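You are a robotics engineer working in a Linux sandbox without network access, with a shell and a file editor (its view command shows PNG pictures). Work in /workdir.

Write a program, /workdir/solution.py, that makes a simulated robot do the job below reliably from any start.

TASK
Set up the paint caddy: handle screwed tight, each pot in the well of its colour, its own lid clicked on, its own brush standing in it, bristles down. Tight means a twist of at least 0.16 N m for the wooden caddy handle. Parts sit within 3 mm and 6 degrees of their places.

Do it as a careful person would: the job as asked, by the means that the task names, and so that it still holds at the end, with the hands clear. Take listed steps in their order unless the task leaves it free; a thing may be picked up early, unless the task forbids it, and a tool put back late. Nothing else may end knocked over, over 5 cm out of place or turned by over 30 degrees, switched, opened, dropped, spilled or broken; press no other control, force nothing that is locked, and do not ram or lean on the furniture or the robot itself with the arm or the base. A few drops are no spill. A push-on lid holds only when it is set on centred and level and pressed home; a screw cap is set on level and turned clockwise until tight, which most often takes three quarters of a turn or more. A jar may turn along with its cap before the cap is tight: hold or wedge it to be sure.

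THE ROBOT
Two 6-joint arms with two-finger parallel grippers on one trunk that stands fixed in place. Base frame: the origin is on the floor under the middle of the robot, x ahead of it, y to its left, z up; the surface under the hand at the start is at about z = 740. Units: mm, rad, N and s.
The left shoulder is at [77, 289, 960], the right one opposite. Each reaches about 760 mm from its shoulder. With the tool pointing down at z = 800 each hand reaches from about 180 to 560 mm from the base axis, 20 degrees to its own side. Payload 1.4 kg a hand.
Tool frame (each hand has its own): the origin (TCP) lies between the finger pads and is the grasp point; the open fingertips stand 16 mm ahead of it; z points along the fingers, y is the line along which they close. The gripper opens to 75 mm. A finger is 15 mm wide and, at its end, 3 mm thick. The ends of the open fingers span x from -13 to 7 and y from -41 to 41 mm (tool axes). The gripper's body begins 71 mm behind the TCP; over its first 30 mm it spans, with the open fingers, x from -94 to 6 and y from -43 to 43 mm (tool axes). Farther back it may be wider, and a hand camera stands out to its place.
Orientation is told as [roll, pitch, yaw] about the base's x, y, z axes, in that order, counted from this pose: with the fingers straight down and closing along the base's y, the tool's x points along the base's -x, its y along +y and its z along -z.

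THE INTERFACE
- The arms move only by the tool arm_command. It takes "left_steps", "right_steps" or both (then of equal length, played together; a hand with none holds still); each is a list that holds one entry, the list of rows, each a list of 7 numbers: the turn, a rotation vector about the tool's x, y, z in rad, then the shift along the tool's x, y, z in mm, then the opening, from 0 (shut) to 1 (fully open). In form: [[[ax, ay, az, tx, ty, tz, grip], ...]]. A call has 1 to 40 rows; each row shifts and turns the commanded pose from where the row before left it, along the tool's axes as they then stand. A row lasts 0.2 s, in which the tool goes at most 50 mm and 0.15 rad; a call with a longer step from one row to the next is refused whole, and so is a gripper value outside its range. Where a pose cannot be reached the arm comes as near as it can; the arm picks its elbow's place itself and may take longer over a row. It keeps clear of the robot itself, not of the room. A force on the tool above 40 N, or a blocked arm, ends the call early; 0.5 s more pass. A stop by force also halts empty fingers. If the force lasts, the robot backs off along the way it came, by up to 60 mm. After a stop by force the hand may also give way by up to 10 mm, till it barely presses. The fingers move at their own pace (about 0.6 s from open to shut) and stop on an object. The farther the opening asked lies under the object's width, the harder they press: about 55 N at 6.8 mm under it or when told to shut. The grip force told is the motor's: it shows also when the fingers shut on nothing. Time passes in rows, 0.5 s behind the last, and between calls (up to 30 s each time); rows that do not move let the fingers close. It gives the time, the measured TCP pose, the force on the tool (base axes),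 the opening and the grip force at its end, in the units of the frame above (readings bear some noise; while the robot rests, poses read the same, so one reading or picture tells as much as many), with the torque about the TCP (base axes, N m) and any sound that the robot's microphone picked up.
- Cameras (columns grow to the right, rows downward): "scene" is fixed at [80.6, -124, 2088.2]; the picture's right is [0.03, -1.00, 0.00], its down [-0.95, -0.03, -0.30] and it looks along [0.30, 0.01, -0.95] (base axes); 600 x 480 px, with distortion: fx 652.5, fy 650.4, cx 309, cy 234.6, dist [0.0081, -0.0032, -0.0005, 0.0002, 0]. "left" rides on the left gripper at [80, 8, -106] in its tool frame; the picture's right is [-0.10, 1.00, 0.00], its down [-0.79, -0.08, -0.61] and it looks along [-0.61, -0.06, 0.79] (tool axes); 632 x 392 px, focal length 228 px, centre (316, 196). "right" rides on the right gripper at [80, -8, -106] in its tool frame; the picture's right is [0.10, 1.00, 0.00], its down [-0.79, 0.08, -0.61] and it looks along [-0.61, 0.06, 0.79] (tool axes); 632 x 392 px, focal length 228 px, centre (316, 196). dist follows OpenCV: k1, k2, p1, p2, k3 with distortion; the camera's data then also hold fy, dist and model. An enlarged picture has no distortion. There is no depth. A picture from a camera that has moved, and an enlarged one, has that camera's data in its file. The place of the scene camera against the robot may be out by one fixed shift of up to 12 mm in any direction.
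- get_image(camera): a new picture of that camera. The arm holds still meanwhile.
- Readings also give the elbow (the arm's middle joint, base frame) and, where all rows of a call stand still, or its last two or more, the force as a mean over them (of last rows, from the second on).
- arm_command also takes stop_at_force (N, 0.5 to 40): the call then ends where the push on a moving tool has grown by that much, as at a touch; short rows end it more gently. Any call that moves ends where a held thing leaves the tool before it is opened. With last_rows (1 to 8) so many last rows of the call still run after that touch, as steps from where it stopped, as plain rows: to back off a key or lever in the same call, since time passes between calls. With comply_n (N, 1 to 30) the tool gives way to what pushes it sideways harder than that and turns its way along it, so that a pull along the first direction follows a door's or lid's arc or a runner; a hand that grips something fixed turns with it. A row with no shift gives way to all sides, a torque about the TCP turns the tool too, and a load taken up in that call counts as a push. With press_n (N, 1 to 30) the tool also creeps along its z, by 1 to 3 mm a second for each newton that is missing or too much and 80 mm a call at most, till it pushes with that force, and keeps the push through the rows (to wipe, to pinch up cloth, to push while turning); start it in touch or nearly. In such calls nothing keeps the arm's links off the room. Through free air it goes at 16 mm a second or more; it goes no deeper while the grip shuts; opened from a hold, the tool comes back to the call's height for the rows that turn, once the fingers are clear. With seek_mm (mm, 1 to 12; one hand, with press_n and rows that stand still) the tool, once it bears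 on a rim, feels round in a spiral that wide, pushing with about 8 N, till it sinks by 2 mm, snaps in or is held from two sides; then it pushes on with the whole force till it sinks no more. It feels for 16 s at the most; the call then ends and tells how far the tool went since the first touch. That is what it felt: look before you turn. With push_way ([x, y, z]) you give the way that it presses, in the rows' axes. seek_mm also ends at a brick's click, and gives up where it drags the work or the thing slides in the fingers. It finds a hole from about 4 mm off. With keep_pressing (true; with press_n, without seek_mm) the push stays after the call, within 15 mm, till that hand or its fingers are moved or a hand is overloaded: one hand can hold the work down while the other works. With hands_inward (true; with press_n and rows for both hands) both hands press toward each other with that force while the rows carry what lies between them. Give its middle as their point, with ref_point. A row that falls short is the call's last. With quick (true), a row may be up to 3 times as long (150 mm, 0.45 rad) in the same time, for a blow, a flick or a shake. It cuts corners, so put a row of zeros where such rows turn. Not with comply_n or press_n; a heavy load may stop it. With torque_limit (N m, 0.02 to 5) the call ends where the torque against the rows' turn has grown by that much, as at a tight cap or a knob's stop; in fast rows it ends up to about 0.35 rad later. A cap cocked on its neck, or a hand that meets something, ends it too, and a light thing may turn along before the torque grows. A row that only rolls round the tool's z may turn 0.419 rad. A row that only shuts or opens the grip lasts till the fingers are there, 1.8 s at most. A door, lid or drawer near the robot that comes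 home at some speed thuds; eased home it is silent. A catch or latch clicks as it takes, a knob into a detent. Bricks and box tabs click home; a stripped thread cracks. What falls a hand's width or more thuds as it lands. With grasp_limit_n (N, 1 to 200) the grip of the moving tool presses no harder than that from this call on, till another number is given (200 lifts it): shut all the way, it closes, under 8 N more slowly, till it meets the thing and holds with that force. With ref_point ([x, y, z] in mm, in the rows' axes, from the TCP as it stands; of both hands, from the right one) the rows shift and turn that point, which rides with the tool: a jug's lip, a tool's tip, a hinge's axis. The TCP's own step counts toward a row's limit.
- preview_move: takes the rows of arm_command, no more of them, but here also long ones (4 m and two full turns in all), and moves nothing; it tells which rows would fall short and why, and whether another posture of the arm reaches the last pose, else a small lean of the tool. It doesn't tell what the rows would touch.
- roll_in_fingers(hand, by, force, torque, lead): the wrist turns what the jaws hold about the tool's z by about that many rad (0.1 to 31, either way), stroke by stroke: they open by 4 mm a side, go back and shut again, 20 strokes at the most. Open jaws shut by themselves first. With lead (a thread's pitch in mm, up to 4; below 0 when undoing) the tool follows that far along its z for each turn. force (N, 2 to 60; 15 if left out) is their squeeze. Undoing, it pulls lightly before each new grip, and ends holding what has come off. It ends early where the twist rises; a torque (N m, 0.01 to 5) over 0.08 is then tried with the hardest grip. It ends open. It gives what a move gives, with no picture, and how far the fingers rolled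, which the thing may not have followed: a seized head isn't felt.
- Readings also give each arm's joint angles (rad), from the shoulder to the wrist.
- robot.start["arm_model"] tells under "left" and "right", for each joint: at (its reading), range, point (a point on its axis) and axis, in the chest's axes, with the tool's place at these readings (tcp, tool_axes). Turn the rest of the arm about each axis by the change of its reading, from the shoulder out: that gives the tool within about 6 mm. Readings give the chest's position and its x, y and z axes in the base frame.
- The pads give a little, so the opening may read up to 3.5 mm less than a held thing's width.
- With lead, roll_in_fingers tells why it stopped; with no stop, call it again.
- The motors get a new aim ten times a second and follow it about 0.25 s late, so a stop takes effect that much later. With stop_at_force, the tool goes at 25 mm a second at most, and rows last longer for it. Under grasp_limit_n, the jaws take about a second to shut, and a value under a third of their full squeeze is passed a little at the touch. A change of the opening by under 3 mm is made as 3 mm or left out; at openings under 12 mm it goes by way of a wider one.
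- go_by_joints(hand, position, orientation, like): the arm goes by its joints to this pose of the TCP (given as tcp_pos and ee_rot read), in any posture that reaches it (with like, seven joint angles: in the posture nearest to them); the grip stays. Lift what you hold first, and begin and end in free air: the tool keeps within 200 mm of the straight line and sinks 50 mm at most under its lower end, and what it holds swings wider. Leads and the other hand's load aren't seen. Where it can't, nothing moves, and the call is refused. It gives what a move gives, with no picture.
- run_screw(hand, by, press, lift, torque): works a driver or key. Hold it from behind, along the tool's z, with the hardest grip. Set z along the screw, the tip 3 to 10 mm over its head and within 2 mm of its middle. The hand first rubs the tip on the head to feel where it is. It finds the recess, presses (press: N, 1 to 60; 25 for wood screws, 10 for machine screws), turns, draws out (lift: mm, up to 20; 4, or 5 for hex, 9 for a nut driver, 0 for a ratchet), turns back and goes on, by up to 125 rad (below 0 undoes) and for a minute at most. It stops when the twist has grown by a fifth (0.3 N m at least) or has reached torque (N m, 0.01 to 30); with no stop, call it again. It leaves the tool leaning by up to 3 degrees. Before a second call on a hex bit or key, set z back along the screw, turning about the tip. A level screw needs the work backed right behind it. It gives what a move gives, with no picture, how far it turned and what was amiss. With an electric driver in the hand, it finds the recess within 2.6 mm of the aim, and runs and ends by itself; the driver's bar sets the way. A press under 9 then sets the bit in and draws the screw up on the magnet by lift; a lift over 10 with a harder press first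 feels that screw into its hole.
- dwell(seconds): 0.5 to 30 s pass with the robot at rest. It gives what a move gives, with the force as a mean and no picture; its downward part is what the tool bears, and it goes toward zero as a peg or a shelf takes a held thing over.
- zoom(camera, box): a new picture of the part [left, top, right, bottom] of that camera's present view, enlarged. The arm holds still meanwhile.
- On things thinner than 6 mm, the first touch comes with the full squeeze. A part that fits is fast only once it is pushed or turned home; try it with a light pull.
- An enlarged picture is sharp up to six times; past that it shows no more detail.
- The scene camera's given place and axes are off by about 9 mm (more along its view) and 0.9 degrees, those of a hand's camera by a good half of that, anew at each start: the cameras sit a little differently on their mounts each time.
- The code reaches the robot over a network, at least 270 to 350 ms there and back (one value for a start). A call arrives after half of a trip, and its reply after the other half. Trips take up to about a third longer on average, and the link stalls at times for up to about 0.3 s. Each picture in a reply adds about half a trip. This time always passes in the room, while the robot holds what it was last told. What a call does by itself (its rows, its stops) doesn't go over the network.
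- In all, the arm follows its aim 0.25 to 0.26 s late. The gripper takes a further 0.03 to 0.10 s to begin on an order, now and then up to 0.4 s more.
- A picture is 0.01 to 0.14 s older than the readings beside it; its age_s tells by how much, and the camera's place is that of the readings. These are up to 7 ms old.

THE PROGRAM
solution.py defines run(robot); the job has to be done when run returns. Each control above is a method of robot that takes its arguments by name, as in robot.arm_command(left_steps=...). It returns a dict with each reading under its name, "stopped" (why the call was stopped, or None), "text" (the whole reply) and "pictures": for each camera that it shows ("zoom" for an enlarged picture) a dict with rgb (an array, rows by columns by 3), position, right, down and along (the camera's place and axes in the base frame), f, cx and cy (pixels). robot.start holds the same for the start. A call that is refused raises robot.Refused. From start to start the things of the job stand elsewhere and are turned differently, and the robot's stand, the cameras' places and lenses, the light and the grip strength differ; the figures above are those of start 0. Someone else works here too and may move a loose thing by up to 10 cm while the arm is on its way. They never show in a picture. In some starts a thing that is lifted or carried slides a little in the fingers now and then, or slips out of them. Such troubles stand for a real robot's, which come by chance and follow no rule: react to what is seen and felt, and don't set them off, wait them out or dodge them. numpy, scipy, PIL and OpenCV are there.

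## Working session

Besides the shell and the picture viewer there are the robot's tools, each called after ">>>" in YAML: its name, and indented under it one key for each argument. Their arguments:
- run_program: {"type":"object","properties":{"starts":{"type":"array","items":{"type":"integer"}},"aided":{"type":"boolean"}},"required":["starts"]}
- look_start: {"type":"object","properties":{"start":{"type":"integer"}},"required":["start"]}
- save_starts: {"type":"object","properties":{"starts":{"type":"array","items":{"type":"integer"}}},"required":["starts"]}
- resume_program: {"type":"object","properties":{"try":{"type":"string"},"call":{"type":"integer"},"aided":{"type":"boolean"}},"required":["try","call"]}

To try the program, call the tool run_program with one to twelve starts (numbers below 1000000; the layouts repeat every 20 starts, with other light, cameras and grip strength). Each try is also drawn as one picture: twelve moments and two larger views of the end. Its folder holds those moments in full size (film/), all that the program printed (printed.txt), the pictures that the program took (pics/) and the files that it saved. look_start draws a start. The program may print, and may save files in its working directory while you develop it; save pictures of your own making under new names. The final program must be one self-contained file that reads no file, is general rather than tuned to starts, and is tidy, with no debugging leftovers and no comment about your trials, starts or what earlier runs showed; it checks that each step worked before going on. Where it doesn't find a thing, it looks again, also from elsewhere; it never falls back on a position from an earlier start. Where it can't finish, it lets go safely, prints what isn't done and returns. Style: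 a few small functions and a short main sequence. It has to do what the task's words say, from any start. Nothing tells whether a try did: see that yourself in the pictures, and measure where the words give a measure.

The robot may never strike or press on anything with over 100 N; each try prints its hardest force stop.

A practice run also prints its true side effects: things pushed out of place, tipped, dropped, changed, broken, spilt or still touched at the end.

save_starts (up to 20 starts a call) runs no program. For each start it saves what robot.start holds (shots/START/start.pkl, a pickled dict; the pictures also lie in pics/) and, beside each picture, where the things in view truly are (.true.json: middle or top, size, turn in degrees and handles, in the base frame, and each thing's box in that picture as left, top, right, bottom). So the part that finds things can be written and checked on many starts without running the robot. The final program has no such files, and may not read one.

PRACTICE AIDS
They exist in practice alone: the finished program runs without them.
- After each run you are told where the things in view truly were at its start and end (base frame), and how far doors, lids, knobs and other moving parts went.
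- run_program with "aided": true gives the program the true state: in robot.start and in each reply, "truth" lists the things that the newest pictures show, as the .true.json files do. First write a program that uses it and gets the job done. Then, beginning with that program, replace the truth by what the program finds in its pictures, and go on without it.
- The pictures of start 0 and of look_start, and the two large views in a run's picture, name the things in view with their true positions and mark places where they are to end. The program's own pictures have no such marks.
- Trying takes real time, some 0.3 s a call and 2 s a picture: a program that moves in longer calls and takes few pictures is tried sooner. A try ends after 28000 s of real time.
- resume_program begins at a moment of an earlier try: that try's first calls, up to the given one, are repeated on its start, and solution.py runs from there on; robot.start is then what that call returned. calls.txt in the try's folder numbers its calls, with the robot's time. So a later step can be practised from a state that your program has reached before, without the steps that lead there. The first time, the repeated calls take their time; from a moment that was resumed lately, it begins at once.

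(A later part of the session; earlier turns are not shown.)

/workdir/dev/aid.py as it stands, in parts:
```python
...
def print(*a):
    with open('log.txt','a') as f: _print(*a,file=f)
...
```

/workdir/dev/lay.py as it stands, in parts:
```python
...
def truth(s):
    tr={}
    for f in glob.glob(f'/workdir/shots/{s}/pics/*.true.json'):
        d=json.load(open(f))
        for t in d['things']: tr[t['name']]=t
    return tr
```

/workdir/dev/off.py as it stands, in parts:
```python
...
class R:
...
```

```bash
cd /workdir; cat dev/aid.py dev/e8.py dev/e9.py dev/off.py dev/lay.py dev/pl.py dev/show.py dev/build.sh; ls runs runs/014* shots | head -80
```

```text
def true_name(p):
    return {'handle':'wooden caddy handle','pot':p.tint+' paint pot','lid':p.tint+' funnel lid','brush':p.tint+' chubby brush'}[p.kind]
def from_truth(world,tr,only=None):
    t=tr['paint caddy'];world.caddy.pose=pose(about(2,np.radians(t['yaw'])),[*t['centre'][:2],772])
    if only: return
    t=tr['brush block'];world.block.pose=pose(about(2,np.radians(t['yaw'])),[*t['centre'][:2],788])
    for p in world.parts:
        t=tr[true_name(p)]
        R=about(2,np.radians(t['yaw']))@about(1,-np.radians(92)*1 if 0 else -np.radians(t['tilt'])) if t['tilt']>45 else np.eye(3)
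        p.pose=pose(R,t['centre'])@pose(p=[0,0,-p.length/2])
    world.spots=[p.pose[:3,3] for p in world.parts]+list(apply(world.caddy.pose,[[x,y,0] for x in(-150,-50,50,150) for y in(-40,40)]))+[apply(world.handle.pose,[0,0,100])]
    world.surveyed=True


import pickle, time
np.set_printoptions(precision=1,suppress=True,linewidth=200)
class Spy:
    def __init__(s,robot):
        s.r=robot;s.start=robot.start;s.Refused=robot.Refused;s.f=open('replies.txt','w');s.n=0;s.tr={t['name']:t for t in robot.start.get('truth',[])};s.last=robot.start
    def __getattr__(s,k):
        def call(**kw):
            r=getattr(s.r,k)(**kw);s.n+=1;s.last=r
            s.f.write('#%d %s %s\n%s\n'%(s.n,k,{a:(len(b[0]) if 'steps' in a else b) for a,b in kw.items()},r['text']));s.f.flush()
            for t in r.get('truth') or []: s.tr[t['name']]=t
            return r
        return call
SHOTS=[0]
_print=print
def print(*a):
    with open('log.txt','a') as f: _print(*a,file=f)
if 'truth' in globals(): print=_print
def shot(view,tag,fits=(),things=()):
    im=cv2.resize(np.clip(view.rgb/view.white*215,0,255).astype(np.uint8),None,fx=1.5,fy=1.5,interpolation=cv2.INTER_CUBIC)[:,:,::-1].copy()
    cv2.drawContours(im,cv2.findContours(np.uint8(cv2.resize(view.free,im.shape[1::-1])<.5),1,2)[0],-1,(255,0,0),1)
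    P=lambda u:tuple(np.int32((u+.5)*1.5*8-4))
    for thing,T in things:
        _,p,_,_=thing.outline(apply(inv(T),view.T[:3,3]))
        for u in view.pixels(apply(T,p)): cv2.circle(im,P(u),10,(255,0,255),-1,cv2.LINE_AA,3)
    for f in fits:
        for v,p,u,a,w in f.seen:
            if v is view:
                for x in u: cv2.circle(im,P(x),7,(255,255,0),-1,cv2.LINE_AA,3)
    cv2.putText(im,tag,(5,22),0,.7,(0,255,255),2)
    SHOTS[0]+=1;cv2.imwrite('d%03d_%s.jpg'%(SHOTS[0],tag.split(':')[0].replace(' ','_')),im)
def tru(robot,p):
    t=robot.tr.get(true_name(p))
    return t and (t['centre'],t['yaw'],t['tilt'])
def begin(robot):
    robot=Spy(robot);arms=make_arms(robot);world=World(list(arms.values()));from_truth(world,robot.tr,True)
    for a in arms.values(): park(a)
    for a in arms.values():
        calibrate(a,world.caddy);park(a)
    from_truth(world,robot.tr)
    return robot,arms,world
def sight(arm,part):
    view=look(arm,np.vstack([part.hull()+d for d in np.r_[np.eye(3),-np.eye(3)]*12]))
    fit=Fit(part,[view],part.pose,[6,6,.7,.01,.01,0] if upright(part.pose) else [.7,6,6,.1,.01,0],10)
    shot(view,'%s: %d %.2f'%(part.name,fit.count,fit.share),[fit],[(part,fit.pose)])
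    print('see',part.name,fit.count,round(fit.share,2),apply(fit.pose,[0,0,part.length/2]),tru(arm.robot,part))
    VIEWS.append((part.kind,part.tint,fit.pose,dump(view)))
    return fit
VIEWS=[]
def dump(v): return dict(rgb=v.rgb,T=v.T,f=v.f,c=v.centre,white=v.white,tool=v.tool,free=v.free>0)
def inhand(arm,extra=np.zeros((0,3))):
    part=arm.load;part.pose=arm.tool@arm.held
    view=look(arm,np.vstack([part.hull()+d for d in np.r_[np.eye(3),-np.eye(3)]*10]+[extra]))
    fit=Fit(part,[view],view.tool@arm.held,[3,3,3,.06,.06,0],8)
    shot(view,'held %s: %d %.2f'%(part.name,fit.count,fit.share),[fit],[(part,fit.pose)])
    d=difference(view.tool@arm.held,fit.pose)
    print('held',part.name,fit.count,round(fit.share,2),d[:3],np.degrees(d[3:]),apply(fit.pose,[0,0,part.length/2]),tru(arm.robot,part))
    VIEWS.append((part.kind,part.tint,fit.pose,dump(view)))
    arm.held=inv(view.tool)@fit.pose
def take(world,part,m):
    arm,A=m.arm,m.take
    for a in world.arms:
        if a is not arm and getattr(a,'out',0): travel(world,a,tool_pose([250,500*SIDES[a.side],1000],.7*SIDES[a.side],.2));a.out=0
    arm.out=1;arm.opening=m.grasp.taking;G=inv(part.pose)@A;old=part.pose
    travel(world,arm,shifted(A,UP*LIFT[part.kind]))
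    part.pose=sight(arm,part).pose;A=part.pose@G
    arm.line(shifted(A,UP*15),8);arm.line(A,4)
    print('at',arm.tool[:3,3]-A[:3,3]);arm.held=inv(arm.tool)@part.pose
    arm.grip(0,grasp_limit_n=SQUEEZE[part.kind]);arm.load=part
    print('width',arm.width,arm.reply[arm.side+'_gripper_force'])
    arm.line(shifted(A,UP*LIFT[part.kind]),10);inhand(arm)
def leave(arm,up=45):
    arm.grip(arm.width+11);arm.load.pose=arm.tool@arm.held;arm.load=None
    arm.line(shifted(arm.tool,UP*up),8)
def see_caddy(arm,world,tag='caddy'):
    view=look(arm)
    if arm.load: view.free[view.cover([arm.load.hull(view.tool@arm.held)],3)]=0
    fit=Fit(world.caddy,[view],world.caddy.pose,[6,6,1,.004,.004,.05],10)
    shot(view,'%s: %d %.2f'%(tag,fit.count,fit.share),[fit],[(world.caddy,fit.pose)])
    t=arm.robot.tr['paint caddy'];T=fit.pose
    print(tag,fit.count,round(fit.share,2),T[:3,3],round(np.degrees(np.arctan2(T[1,0],T[0,0])),1),t['centre'],t['yaw'])
    world.caddy.pose=fit.pose

def hover(arm,T,pt=np.zeros(3)):
    for k in range(5):
        arm.line(T,3);e=apply(arm.tool,pt)-apply(T,pt);print('   hover',e)
        if norm(e[:2])<.6:break
def ypr(T): return round(np.degrees(np.arctan2(T[1,0],T[0,0])),1)

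def run(robot):
    robot,arms,world=begin(robot);h=world.handle
    try:
        arm,g,S=stroke_plan(world);leaves={(arm,g):(0,S[0])}
        while 1:
            m,stop=next_move(world,h,leaves);take(world,h,m);arm=m.arm
            if stop is None:break
            travel(world,arm,shifted(m.leave,UP*35));inhand(arm)
            B=carrying(arm.tool,arm.held,stop);arm.line(shifted(B,UP*8),5);arm.line(shifted(B,-UP*3),2);print('set',arm.tool[:3,3]-B[:3,3],arm.force)
            leave(arm);sight(arm,h)
        travel(world,arm,shifted(m.leave,UP*35))
        for k in range(6):
            inhand(arm);see_caddy(arm,world)
            B=carrying(arm.tool,arm.held,world.caddy.place(h))
            hover(arm,shifted(B,UP*21),arm.held[:3,3]);inhand(arm,apply(world.caddy.place(h),[[0,0,-10]]))
            arm.follow(arm.joints(between(shifted(B,UP*21),shifted(B,UP*10),1.5)));e=arm.tool[:3,3]-B[:3,3];print('down',e,arm.force)
            if e[2]<13.5:break
            arm.line(shifted(B,UP*28),4)
        for k in range(3):
            arm.follow(arm.joints(np.array([shifted(B,UP*(arm.tool[2,3]-B[2,3]-2))]*3)),push=3);print('push',arm.tool[:3,3]-B[:3,3],arm.force)
        inhand(arm,apply(world.caddy.place(h),[[0,0,-10]]))
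        dz=arm.tool[2,3]-B[2,3];T0=shifted(B,UP*dz)
        for k in range(20):
            C=pose(p=world.caddy.place(h)[:3,3])
            P=np.array([C@pose(about(2,-a))@inv(C)@T0 for a in np.radians(np.arange(0,91,5))])
            for part in ((P[1:],) if k<12 else (P[1:4],P[4:7],P[7:10],P[10:13],P[13:16],P[16:])):
                arm.follow(arm.joints(part),push=3);d=difference(part[-1],arm.tool)
                print('turn',k,arm.tool[:3,3]-part[-1][:3,3],np.degrees(arm.tool[:3,:3]@d[3:]),arm.force,np.round(np.array(arm.reply[arm.side+'_ft_torque'])*100),arm.reply['stopped'],ypr(arm.tool))
            T0=shifted(T0,UP*(arm.tool[2,3]-T0[2,3]));P[:,2,3]=T0[2,3]
            arm.follow(arm.joints(P[-1:].repeat(3,0)));arm.grip(55)
            arm.follow(arm.joints(P[::-2]));see_caddy(arm,world);print('   ',tru(robot,h))
            T0=carrying(P[0],arm.held,shifted(world.caddy.place(h),UP*(T0[2,3]-B[2,3])));arm.line(T0,3)
            if abs(ypr(world.caddy.pose)+92)>25: break
            arm.grip(0,grasp_limit_n=20)
        leave(arm);sight(arm,h);see_caddy(arm,world)
    finally:
        pickle.dump(VIEWS,open('views.pkl','wb'))

def run(robot):
    robot,arms,world=begin(robot)
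    try:
      for p in world.pots[:3]+world.lids[:3]+world.brushes[:3]:
        goal=world.caddy.place(p);m,stop=next_move(world,p,choices(world,p,goal,'leaving'));assert stop is None
        print('=====',p.name,m.arm.side,np.degrees(np.arccos(-m.take[2,2])).round())
        take(world,p,m);arm=m.arm;H={'pot':24,'lid':10,'brush':84}[p.kind]
        if p.kind=='brush': arm.line(shifted(arm.tool,UP*15))
        travel(world,arm,shifted(m.leave,UP*(H+18)));inhand(arm);see_caddy(arm,world)
        goal=world.caddy.place(p);B=carrying(arm.tool,arm.held,goal)
        hover(arm,shifted(B,UP*(H+5)),arm.held[:3,3]);inhand(arm,apply(goal,[[0,0,-10]]))
        def rep(t): print(t,arm.tool[:3,3]-B[:3,3],np.degrees(difference(B,arm.tool)[3:]),arm.force,arm.reply['stopped'],[l for l in arm.reply['text'].split('\n') if 'ound' in l or 'lick' in l or 'eard' in l])
        z=H+5
        for z2 in {'pot':(14,0),'lid':(8,4),'brush':(60,30,5)}[p.kind]:
            arm.follow(arm.joints(between(shifted(B,UP*z),shifted(B,UP*z2),3)));z=z2;rep(z)
        for F in {'pot':(3,),'lid':(3,6,9,12,15,18,22,26),'brush':(1,2)}[p.kind]:
            arm.follow(arm.joints(np.array([shifted(B,UP*(arm.tool[2,3]-B[2,3]))]*4)),push=F);rep('F%d'%F)
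            if arm.reply['stopped'] or 'lick' in arm.reply['text']:break
        inhand(arm,apply(goal,[[0,0,-10]]))
        arm.follow(arm.joints(np.array([arm.tool]*4)));rep('relax')
        leave(arm);p.pose=shifted(p.pose,0);see_caddy(arm,world);sight(arm,p)
    finally:
        pickle.dump(VIEWS,open('views.pkl','wb'))
import sys,pickle,glob,time;sys.path.insert(0,'/workdir/dev')
from lay import *
from view import *
for f in sorted(glob.glob('/workdir/src/p[0-9]_*.py')): exec(open(f).read())
np.set_printoptions(precision=2,suppress=True,linewidth=200)
exec(open('/workdir/dev/aid.py').read())
class R:
    def __init__(s,k): s.start=pickle.load(open(f'/workdir/shots/{k}/start.pkl','rb'))
def undump(d):
    v=View(dict(rgb=d['rgb'],f=d['f'][0],cx=d['c'][0]+.5,cy=d['c'][1]+.5),d['T'],d['white']);v.free=np.float32(d['free']);v.tool=d['tool'];return v
import json,glob,numpy as np
def truth(s):
    tr={}
    for f in glob.glob(f'/workdir/shots/{s}/pics/*.true.json'):
        d=json.load(open(f))
        for t in d['things']: tr[t['name']]=t
    return tr
exec(open('/workdir/dev/off.py').read())
tl=lambda T:'%d'%np.degrees(np.arccos(-T[2,2]))
for s in map(int,sys.argv[2:]):
    w=World(list(make_arms(R(s)).values()));from_truth(w,truth(s));o=[];t0=time.time()
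    for p in w.parts[:int(sys.argv[1])]:
        goal=w.caddy.place(p);x=''
        for k in range(4):
            if p is w.handle:
                arm,g,T=stroke_plan(w);leaves={(arm,g):(0,T[0])}
            else: leaves=choices(w,p,goal,'leaving')
            try: m,stop=next_move(w,p,leaves)
            except Trouble as e: x+='FAIL%d/%d/%d'%(len(choices(w,p,p.pose,'taking')),len(leaves),len(free_spots(w,p)));break
            x+=m.arm.side[0]+tl(m.take)+('' if tl(m.take)==tl(m.leave) else '>'+tl(m.leave))+('w%d'%m.grasp.width if p is w.handle else '')
            if stop is None:break
            p.pose=stop;x+=('^' if upright(stop) else '_')+str(stop[:2,3].round())
        p.pose=goal;o.append(x)
    print(s,*o,round(time.time()-t0,1),flush=True)
import sys,glob;sys.path.insert(0,'/workdir/dev')
from view import *
import argparse
a=argparse.ArgumentParser();a.add_argument('run');a.add_argument('ids',nargs='*');a.add_argument('-c',type=int,default=2);a.add_argument('-s',type=float,default=.8);a=a.parse_args()
d=glob.glob('/workdir/runs/'+a.run+'*')[0]
fs=[f for i in a.ids for f in sorted(glob.glob(d+('/d%03d_*'%int(i) if i.isdigit() else '/'+i)))] if a.ids else sorted(glob.glob(d+'/d*.jpg'))
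grid([cv2.imread(f) for f in fs],a.c,rgb=False,scale=a.s)
#!/bin/bash
cd /workdir/src; cat p[0-9]_*.py "$@" > ../solution.py; python3 -m py_compile ../solution.py
runs:
002_start1
003_start10
004_start1
005_start1
005_start21
005_start41
006_start3
007_start3
008_start3
009_start3
010_start0
011_start7
012_start2
013_start2
014_start2

runs/014_start2:
calls.txt
d001_red_pot.jpg
d002_held_red_pot.jpg
d003_held_red_pot.jpg
d004_caddy.jpg
d005_held_red_pot.jpg
d006_held_red_pot.jpg
d007_caddy.jpg
d008_red_pot.jpg
d009_yellow_pot.jpg
d010_held_yellow_pot.jpg
d011_held_yellow_pot.jpg
d012_caddy.jpg
d013_held_yellow_pot.jpg
d014_held_yellow_pot.jpg
d015_caddy.jpg
d016_yellow_pot.jpg
d017_green_pot.jpg
d018_held_green_pot.jpg
d019_held_green_pot.jpg
d020_caddy.jpg
d021_held_green_pot.jpg
d022_held_green_pot.jpg
d023_caddy.jpg
d024_green_pot.jpg
d025_red_lid.jpg
d026_held_red_lid.jpg
d027_held_red_lid.jpg
d028_caddy.jpg
d029_held_red_lid.jpg
d030_held_red_lid.jpg
d031_caddy.jpg
d032_red_lid.jpg
d033_yellow_lid.jpg
d034_held_yellow_lid.jpg
d035_held_yellow_lid.jpg
d036_caddy.jpg
d037_held_yellow_lid.jpg
d038_held_yellow_lid.jpg
d039_caddy.jpg
d040_yellow_lid.jpg
d041_green_lid.jpg
d042_held_green_lid.jpg
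d043_held_green_lid.jpg
d044_caddy.jpg
d045_held_green_lid.jpg
d046_held_green_lid.jpg
d047_caddy.jpg
d048_green_lid.jpg
d049_red_brush.jpg
d050_held_red_brush.jpg
d051_held_red_brush.jpg
d052_caddy.jpg
d053_held_red_brush.jpg
d054_held_red_brush.jpg
d055_caddy.jpg
d056_red_brush.jpg
d057_yellow_brush.jpg
d058_held_yellow_brush.jpg
d059_held_yellow_brush.jpg
d060_caddy.jpg
d061_held_yellow_brush.jpg
```

View /workdir/start0/pics/000_scene.png

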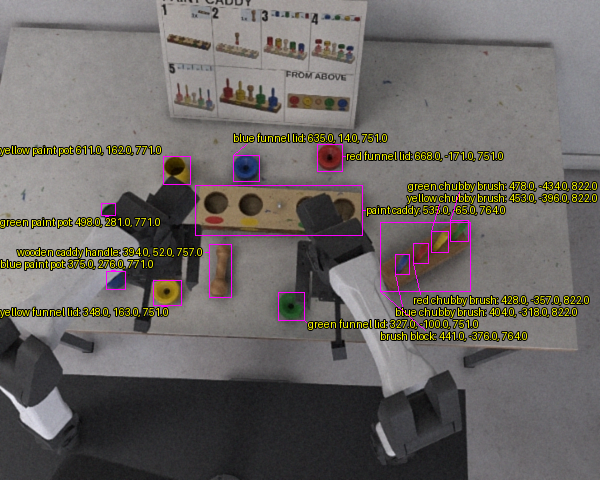

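View /workdir/dev/mont0.png

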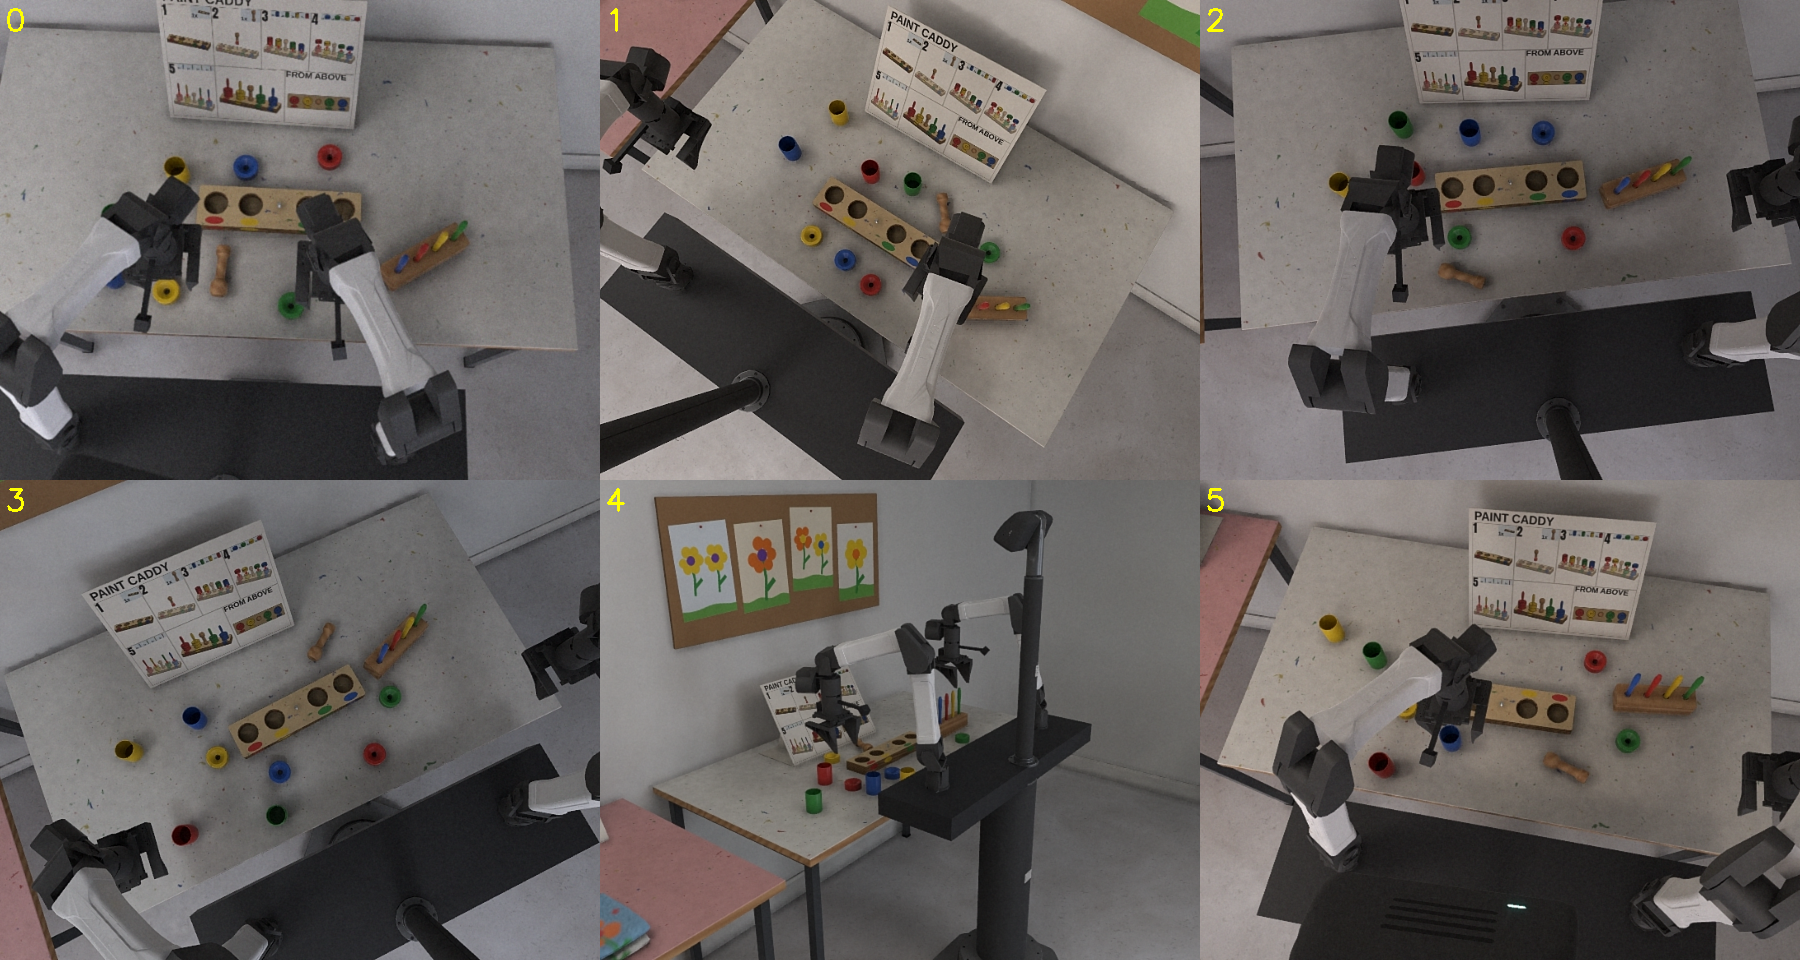

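```bash
cd /workdir; ls shots; cat > dev/t.py <<'E'
exec(open('/workdir/dev/off.py').read())
for s in range(20):
    t=truth(s);r=R(s).start
    c=t['paint caddy'];b=t['brush block'];h=t['wooden caddy handle']
    print(s,c['centre'],c['yaw'],'|',b['centre'][:2],b['yaw'],'|',h['centre'],h['yaw'],h['tilt'],'|',np.round(r['left_tcp_pos']),np.round(r['right_tcp_pos']),np.round(r['pictures']['scene']['position']))
print([k for k in t])
print(r['pictures']['scene'].keys())
E
python3 dev/t.py; cat dev/view.py; head -40 runs/014_start2/replies.txt | cut -c1-400; cat runs/014_start2/log.txt | head -5
```

```text
0
1
10
11
12
13
14
15
16
17
18
19
2
3
4
5
6
7
8
9
0 [535.0, -65.0, 764.0] -91.0 | [441.0, -376.0] -58.0 | [394.0, 52.0, 757.0] -2.0 88 | [316. 114. 969.] [ 283. -175. 1005.] [  81. -124. 2088.]
1 [441.0, 6.0, 764.0] -89.0 | [416.0, -355.0] -58.0 | [570.0, -130.0, 757.0] 40.0 88 | [287. 425. 966.] [ 319. -230. 1014.] [ 267. -222. 1813.]
2 [472.0, 36.0, 764.0] -92.0 | [437.0, -273.0] -78.0 | [273.0, 174.0, 757.0] -115.0 88 | [321. 231. 968.] [ 288. -418.  966.] [ 193.   59. 1828.]
3 [493.0, 29.0, 764.0] -87.0 | [541.0, -280.0] -69.0 | [638.0, -109.0, 757.0] -54.0 88 | [268. 453. 965.] [ 256. -471.  967.] [ 247.  100. 1851.]
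4 [480.0, 0.0, 764.0] -90.0 | [457.0, -342.0] -88.0 | [592.0, 13.0, 757.0] -20.0 88 | [288. 420. 968.] [ 326. -221.  992.] [-900. 1659. 1644.]
5 [471.0, 58.0, 764.0] 91.0 | [548.0, -305.0] -83.0 | [342.0, -117.0, 757.0] -107.0 88 | [309. 120. 969.] [ 258. -470.  967.] [  38.  -37. 1862.]
6 [667.0, -200.0, 764.0] 93.0 | [456.0, -349.0] -89.0 | [329.0, -241.0, 757.0] 123.0 88 | [300. 395. 966.] [ 320. -231.  968.] [ 322. -101. 1828.]
7 [459.0, -57.0, 764.0] -91.0 | [502.0, -391.0] -107.0 | [652.0, -311.0, 757.0] 153.0 88 | [270.  42. 970.] [ 277. -280.  968.] [ 239.  -92. 1814.]
8 [560.0, -290.0, 764.0] -91.0 | [460.0, -315.0] -90.0 | [275.0, -122.0, 757.0] -98.0 88 | [301. 393. 964.] [ 298. -258. 1026.] [ 203.  -48. 1836.]
9 [485.0, 33.0, 764.0] -77.0 | [666.0, -232.0] -83.0 | [488.0, -211.0, 757.0] -165.0 88 | [318.  93. 969.] [ 336. -208.  969.] [ 300.  283. 1771.]
10 [463.0, 111.0, 764.0] -85.0 | [494.0, -240.0] -98.0 | [609.0, -238.0, 757.0] -35.0 88 | [ 296.  155. 1006.] [ 271. -447.  968.] [  87. -441. 1661.]
11 [450.0, 32.0, 764.0] -103.0 | [437.0, -360.0] -62.0 | [597.0, -190.0, 757.0] -75.0 88 | [287. 428. 967.] [ 281. -179. 1009.] [ 211. -136. 1803.]
12 [530.0, 0.0, 764.0] -90.0 | [507.0, -364.0] -119.0 | [419.0, 66.0, 757.0] -93.0 88 | [277. 437. 966.] [ 246. -485.  993.] [ 263.   -2. 1842.]
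13 [527.0, 79.0, 764.0] 122.0 | [555.0, -248.0] -69.0 | [440.0, -153.0, 757.0] -111.0 88 | [303. 138. 969.] [ 261. -460.  968.] [ 202.   17. 1804.]
14 [430.0, 250.0, 764.0] -90.0 | [517.0, -61.0] -58.0 | [363.0, -219.0, 757.0] 74.0 88 | [347. 190. 969.] [ 288. -422.  966.] [ 136.  238. 1941.]
15 [430.0, 150.0, 764.0] -90.0 | [517.0, -176.0] -128.0 | [316.0, 93.0, 757.0] -129.0 88 | [ 311.  246. 1004.] [ 285. -426.  966.] [ -91.  963. 1701.]
16 [495.0, 94.0, 764.0] -94.0 | [497.0, -222.0] -83.0 | [643.0, -219.0, 757.0] -54.0 88 | [274. 450. 966.] [ 251. -474. 1016.] [ 219.  102. 1867.]
17 [482.0, 53.0, 764.0] -97.0 | [530.0, -245.0] -96.0 | [319.0, -280.0, 757.0] -83.0 88 | [283. 429. 968.] [ 300. -146.  969.] [ 246. -234. 1754.]
18 [471.0, 99.0, 764.0] 91.0 | [520.0, -205.0] -74.0 | [355.0, 82.0, 757.0] -118.0 88 | [349. 188. 968.] [ 266. -455. 1010.] [  33. -219. 2186.]
19 [478.0, 46.0, 764.0] -104.0 | [490.0, -283.0] -84.0 | [307.0, -193.0, 757.0] -6.0 88 | [265.  71. 969.] [ 340. -198.  969.] [ 252.  329. 1782.]
['paint caddy', 'red paint pot', 'red chubby brush', 'yellow paint pot', 'yellow chubby brush', 'green paint pot', 'green chubby brush', 'blue paint pot', 'blue chubby brush', 'wooden caddy handle', 'red funnel lid', 'yellow funnel lid', 'green funnel lid', 'blue funnel lid', 'brush block']
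dict_keys(['position', 'right', 'down', 'along', 'f', 'cx', 'cy', 'fy', 'dist', 'model', 'age_s', 'rgb'])
import cv2,numpy as np
def grid(ims,cols=3,out='/workdir/dev/v.png',scale=1,rgb=True,labels=None):
    h=max(m.shape[0] for m in ims);w=max(m.shape[1] for m in ims)
    rows=(len(ims)+cols-1)//cols;o=np.zeros((rows*h,cols*w,3),np.uint8)
    for i,m in enumerate(ims):
        m=np.ascontiguousarray(m[:,:,::-1] if rgb else m).copy()
        if labels: cv2.putText(m,str(labels[i]),(5,22),0,.7,(0,255,255),2)
        o[i//cols*h:i//cols*h+m.shape[0],i%cols*w:i%cols*w+m.shape[1]]=m
    if scale!=1:o=cv2.resize(o,None,fx=scale,fy=scale,interpolation=cv2.INTER_AREA if scale<1 else cv2.INTER_CUBIC)
    cv2.imwrite(out,o)
#1 arm_command {'left_steps': 16}
clock: 4.0
left_tcp_pos: [250.8, 500.0, 1002.7]
left_ee_rot: [-0.002, -0.213, 0.703]
left_contact_force: [1.2, 0.3, 0.3]
left_mean force: [0.92, 1.05, 0.88]
left_ft_torque: [0.0, 0.04, 0.04]
left_width: 74.9
left_gripper_force: 0.0
left_joint angles: [-0.806, -0.009, 0.0, 1.73, 1.211, 1.548, -0.103]
left_elbow: [72.0, 313.0, 1223.9]
right_tcp_pos: [287.7, -418.5, 965.8]
right_ee_rot: [-0.004, 0.019, -0.009]
right_contact_force: [-0.3, -0.2, 0.3]
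right_mean force: [0.0, 0.02, 0.02]
right_ft_torque: [0.0, -0.04, 0.02]
right_width: 74.9
right_gripper_force: 0.1
right_joint angles: [-0.407, 0.108, 0.0, 1.77, 1.278, 1.581, -0.396]
right_elbow: [105.0, -319.2, 1222.1]
left joints allow a turn about the tool's z of: [1.92, -2.269]
chest position: [-0.0, 0.0, 960.1]
chest axes: [[1.0, 0.0, 0.0], [0.0, 1.0, 0.0], [0.0, 0.0, 1.0]]
#2 arm_command {'right_steps': 9}
clock: 6.6
left_tcp_pos: [250.7, 499.9, 1002.6]
left_ee_rot: [-0.002, -0.213, 0.703]
left_contact_force: [1.1, 1.6, 1.3]
left_mean force: [1.15, 0.17, 1.16]
left_ft_torque: [0.0, 0.0, 0.03]
left_width: 74.9
left_gripper_force: 0.1
left_joint angles: [-0.808, -0.009, 0.0, 1.73, 1.21, 1.548, -0.103]
left_elbow: [72.0, 313.0, 1223.9]
right_tcp_pos: [250.9, -499.3, 1002.7]
right_ee_rot: [0.0, -0.209, -0.696]
right_contact_force: [0.2, 0.6, -1.1]
right_mean force: [0.23, 0.15, -0.85]
right_ft_torque: [0.02, 0.01, -0.01]
right_width: 74.9
    [1.1 1.6 1.2 0.7 0.9 1.3 0.7 1.1 0.9 0.7] [-0.3  0.3  0.  -0.2 -1.9  0.5] [-3.  -1.3  6.4] [0.  1.6 5.1 0.5] [ 0.2 -1.1]
    [0.9 0.5 1.  0.9 0.7 1.4 0.9 0.9 1.3 1.3] [ 0.1  0.1  0.2  2.3  0.3 -0.9] [ 1.4  0.2 -2.1] [-0.   9.2  1.5 -2.7] [ 0.1 -1.1]
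===== red pot left 8.0
see red pot 103 0.92 [530.3 262.4 769.9] ([529.0, 261.0, 771.0], -19.0, 0)
at [ 0.7 -0.3  1.7]
```

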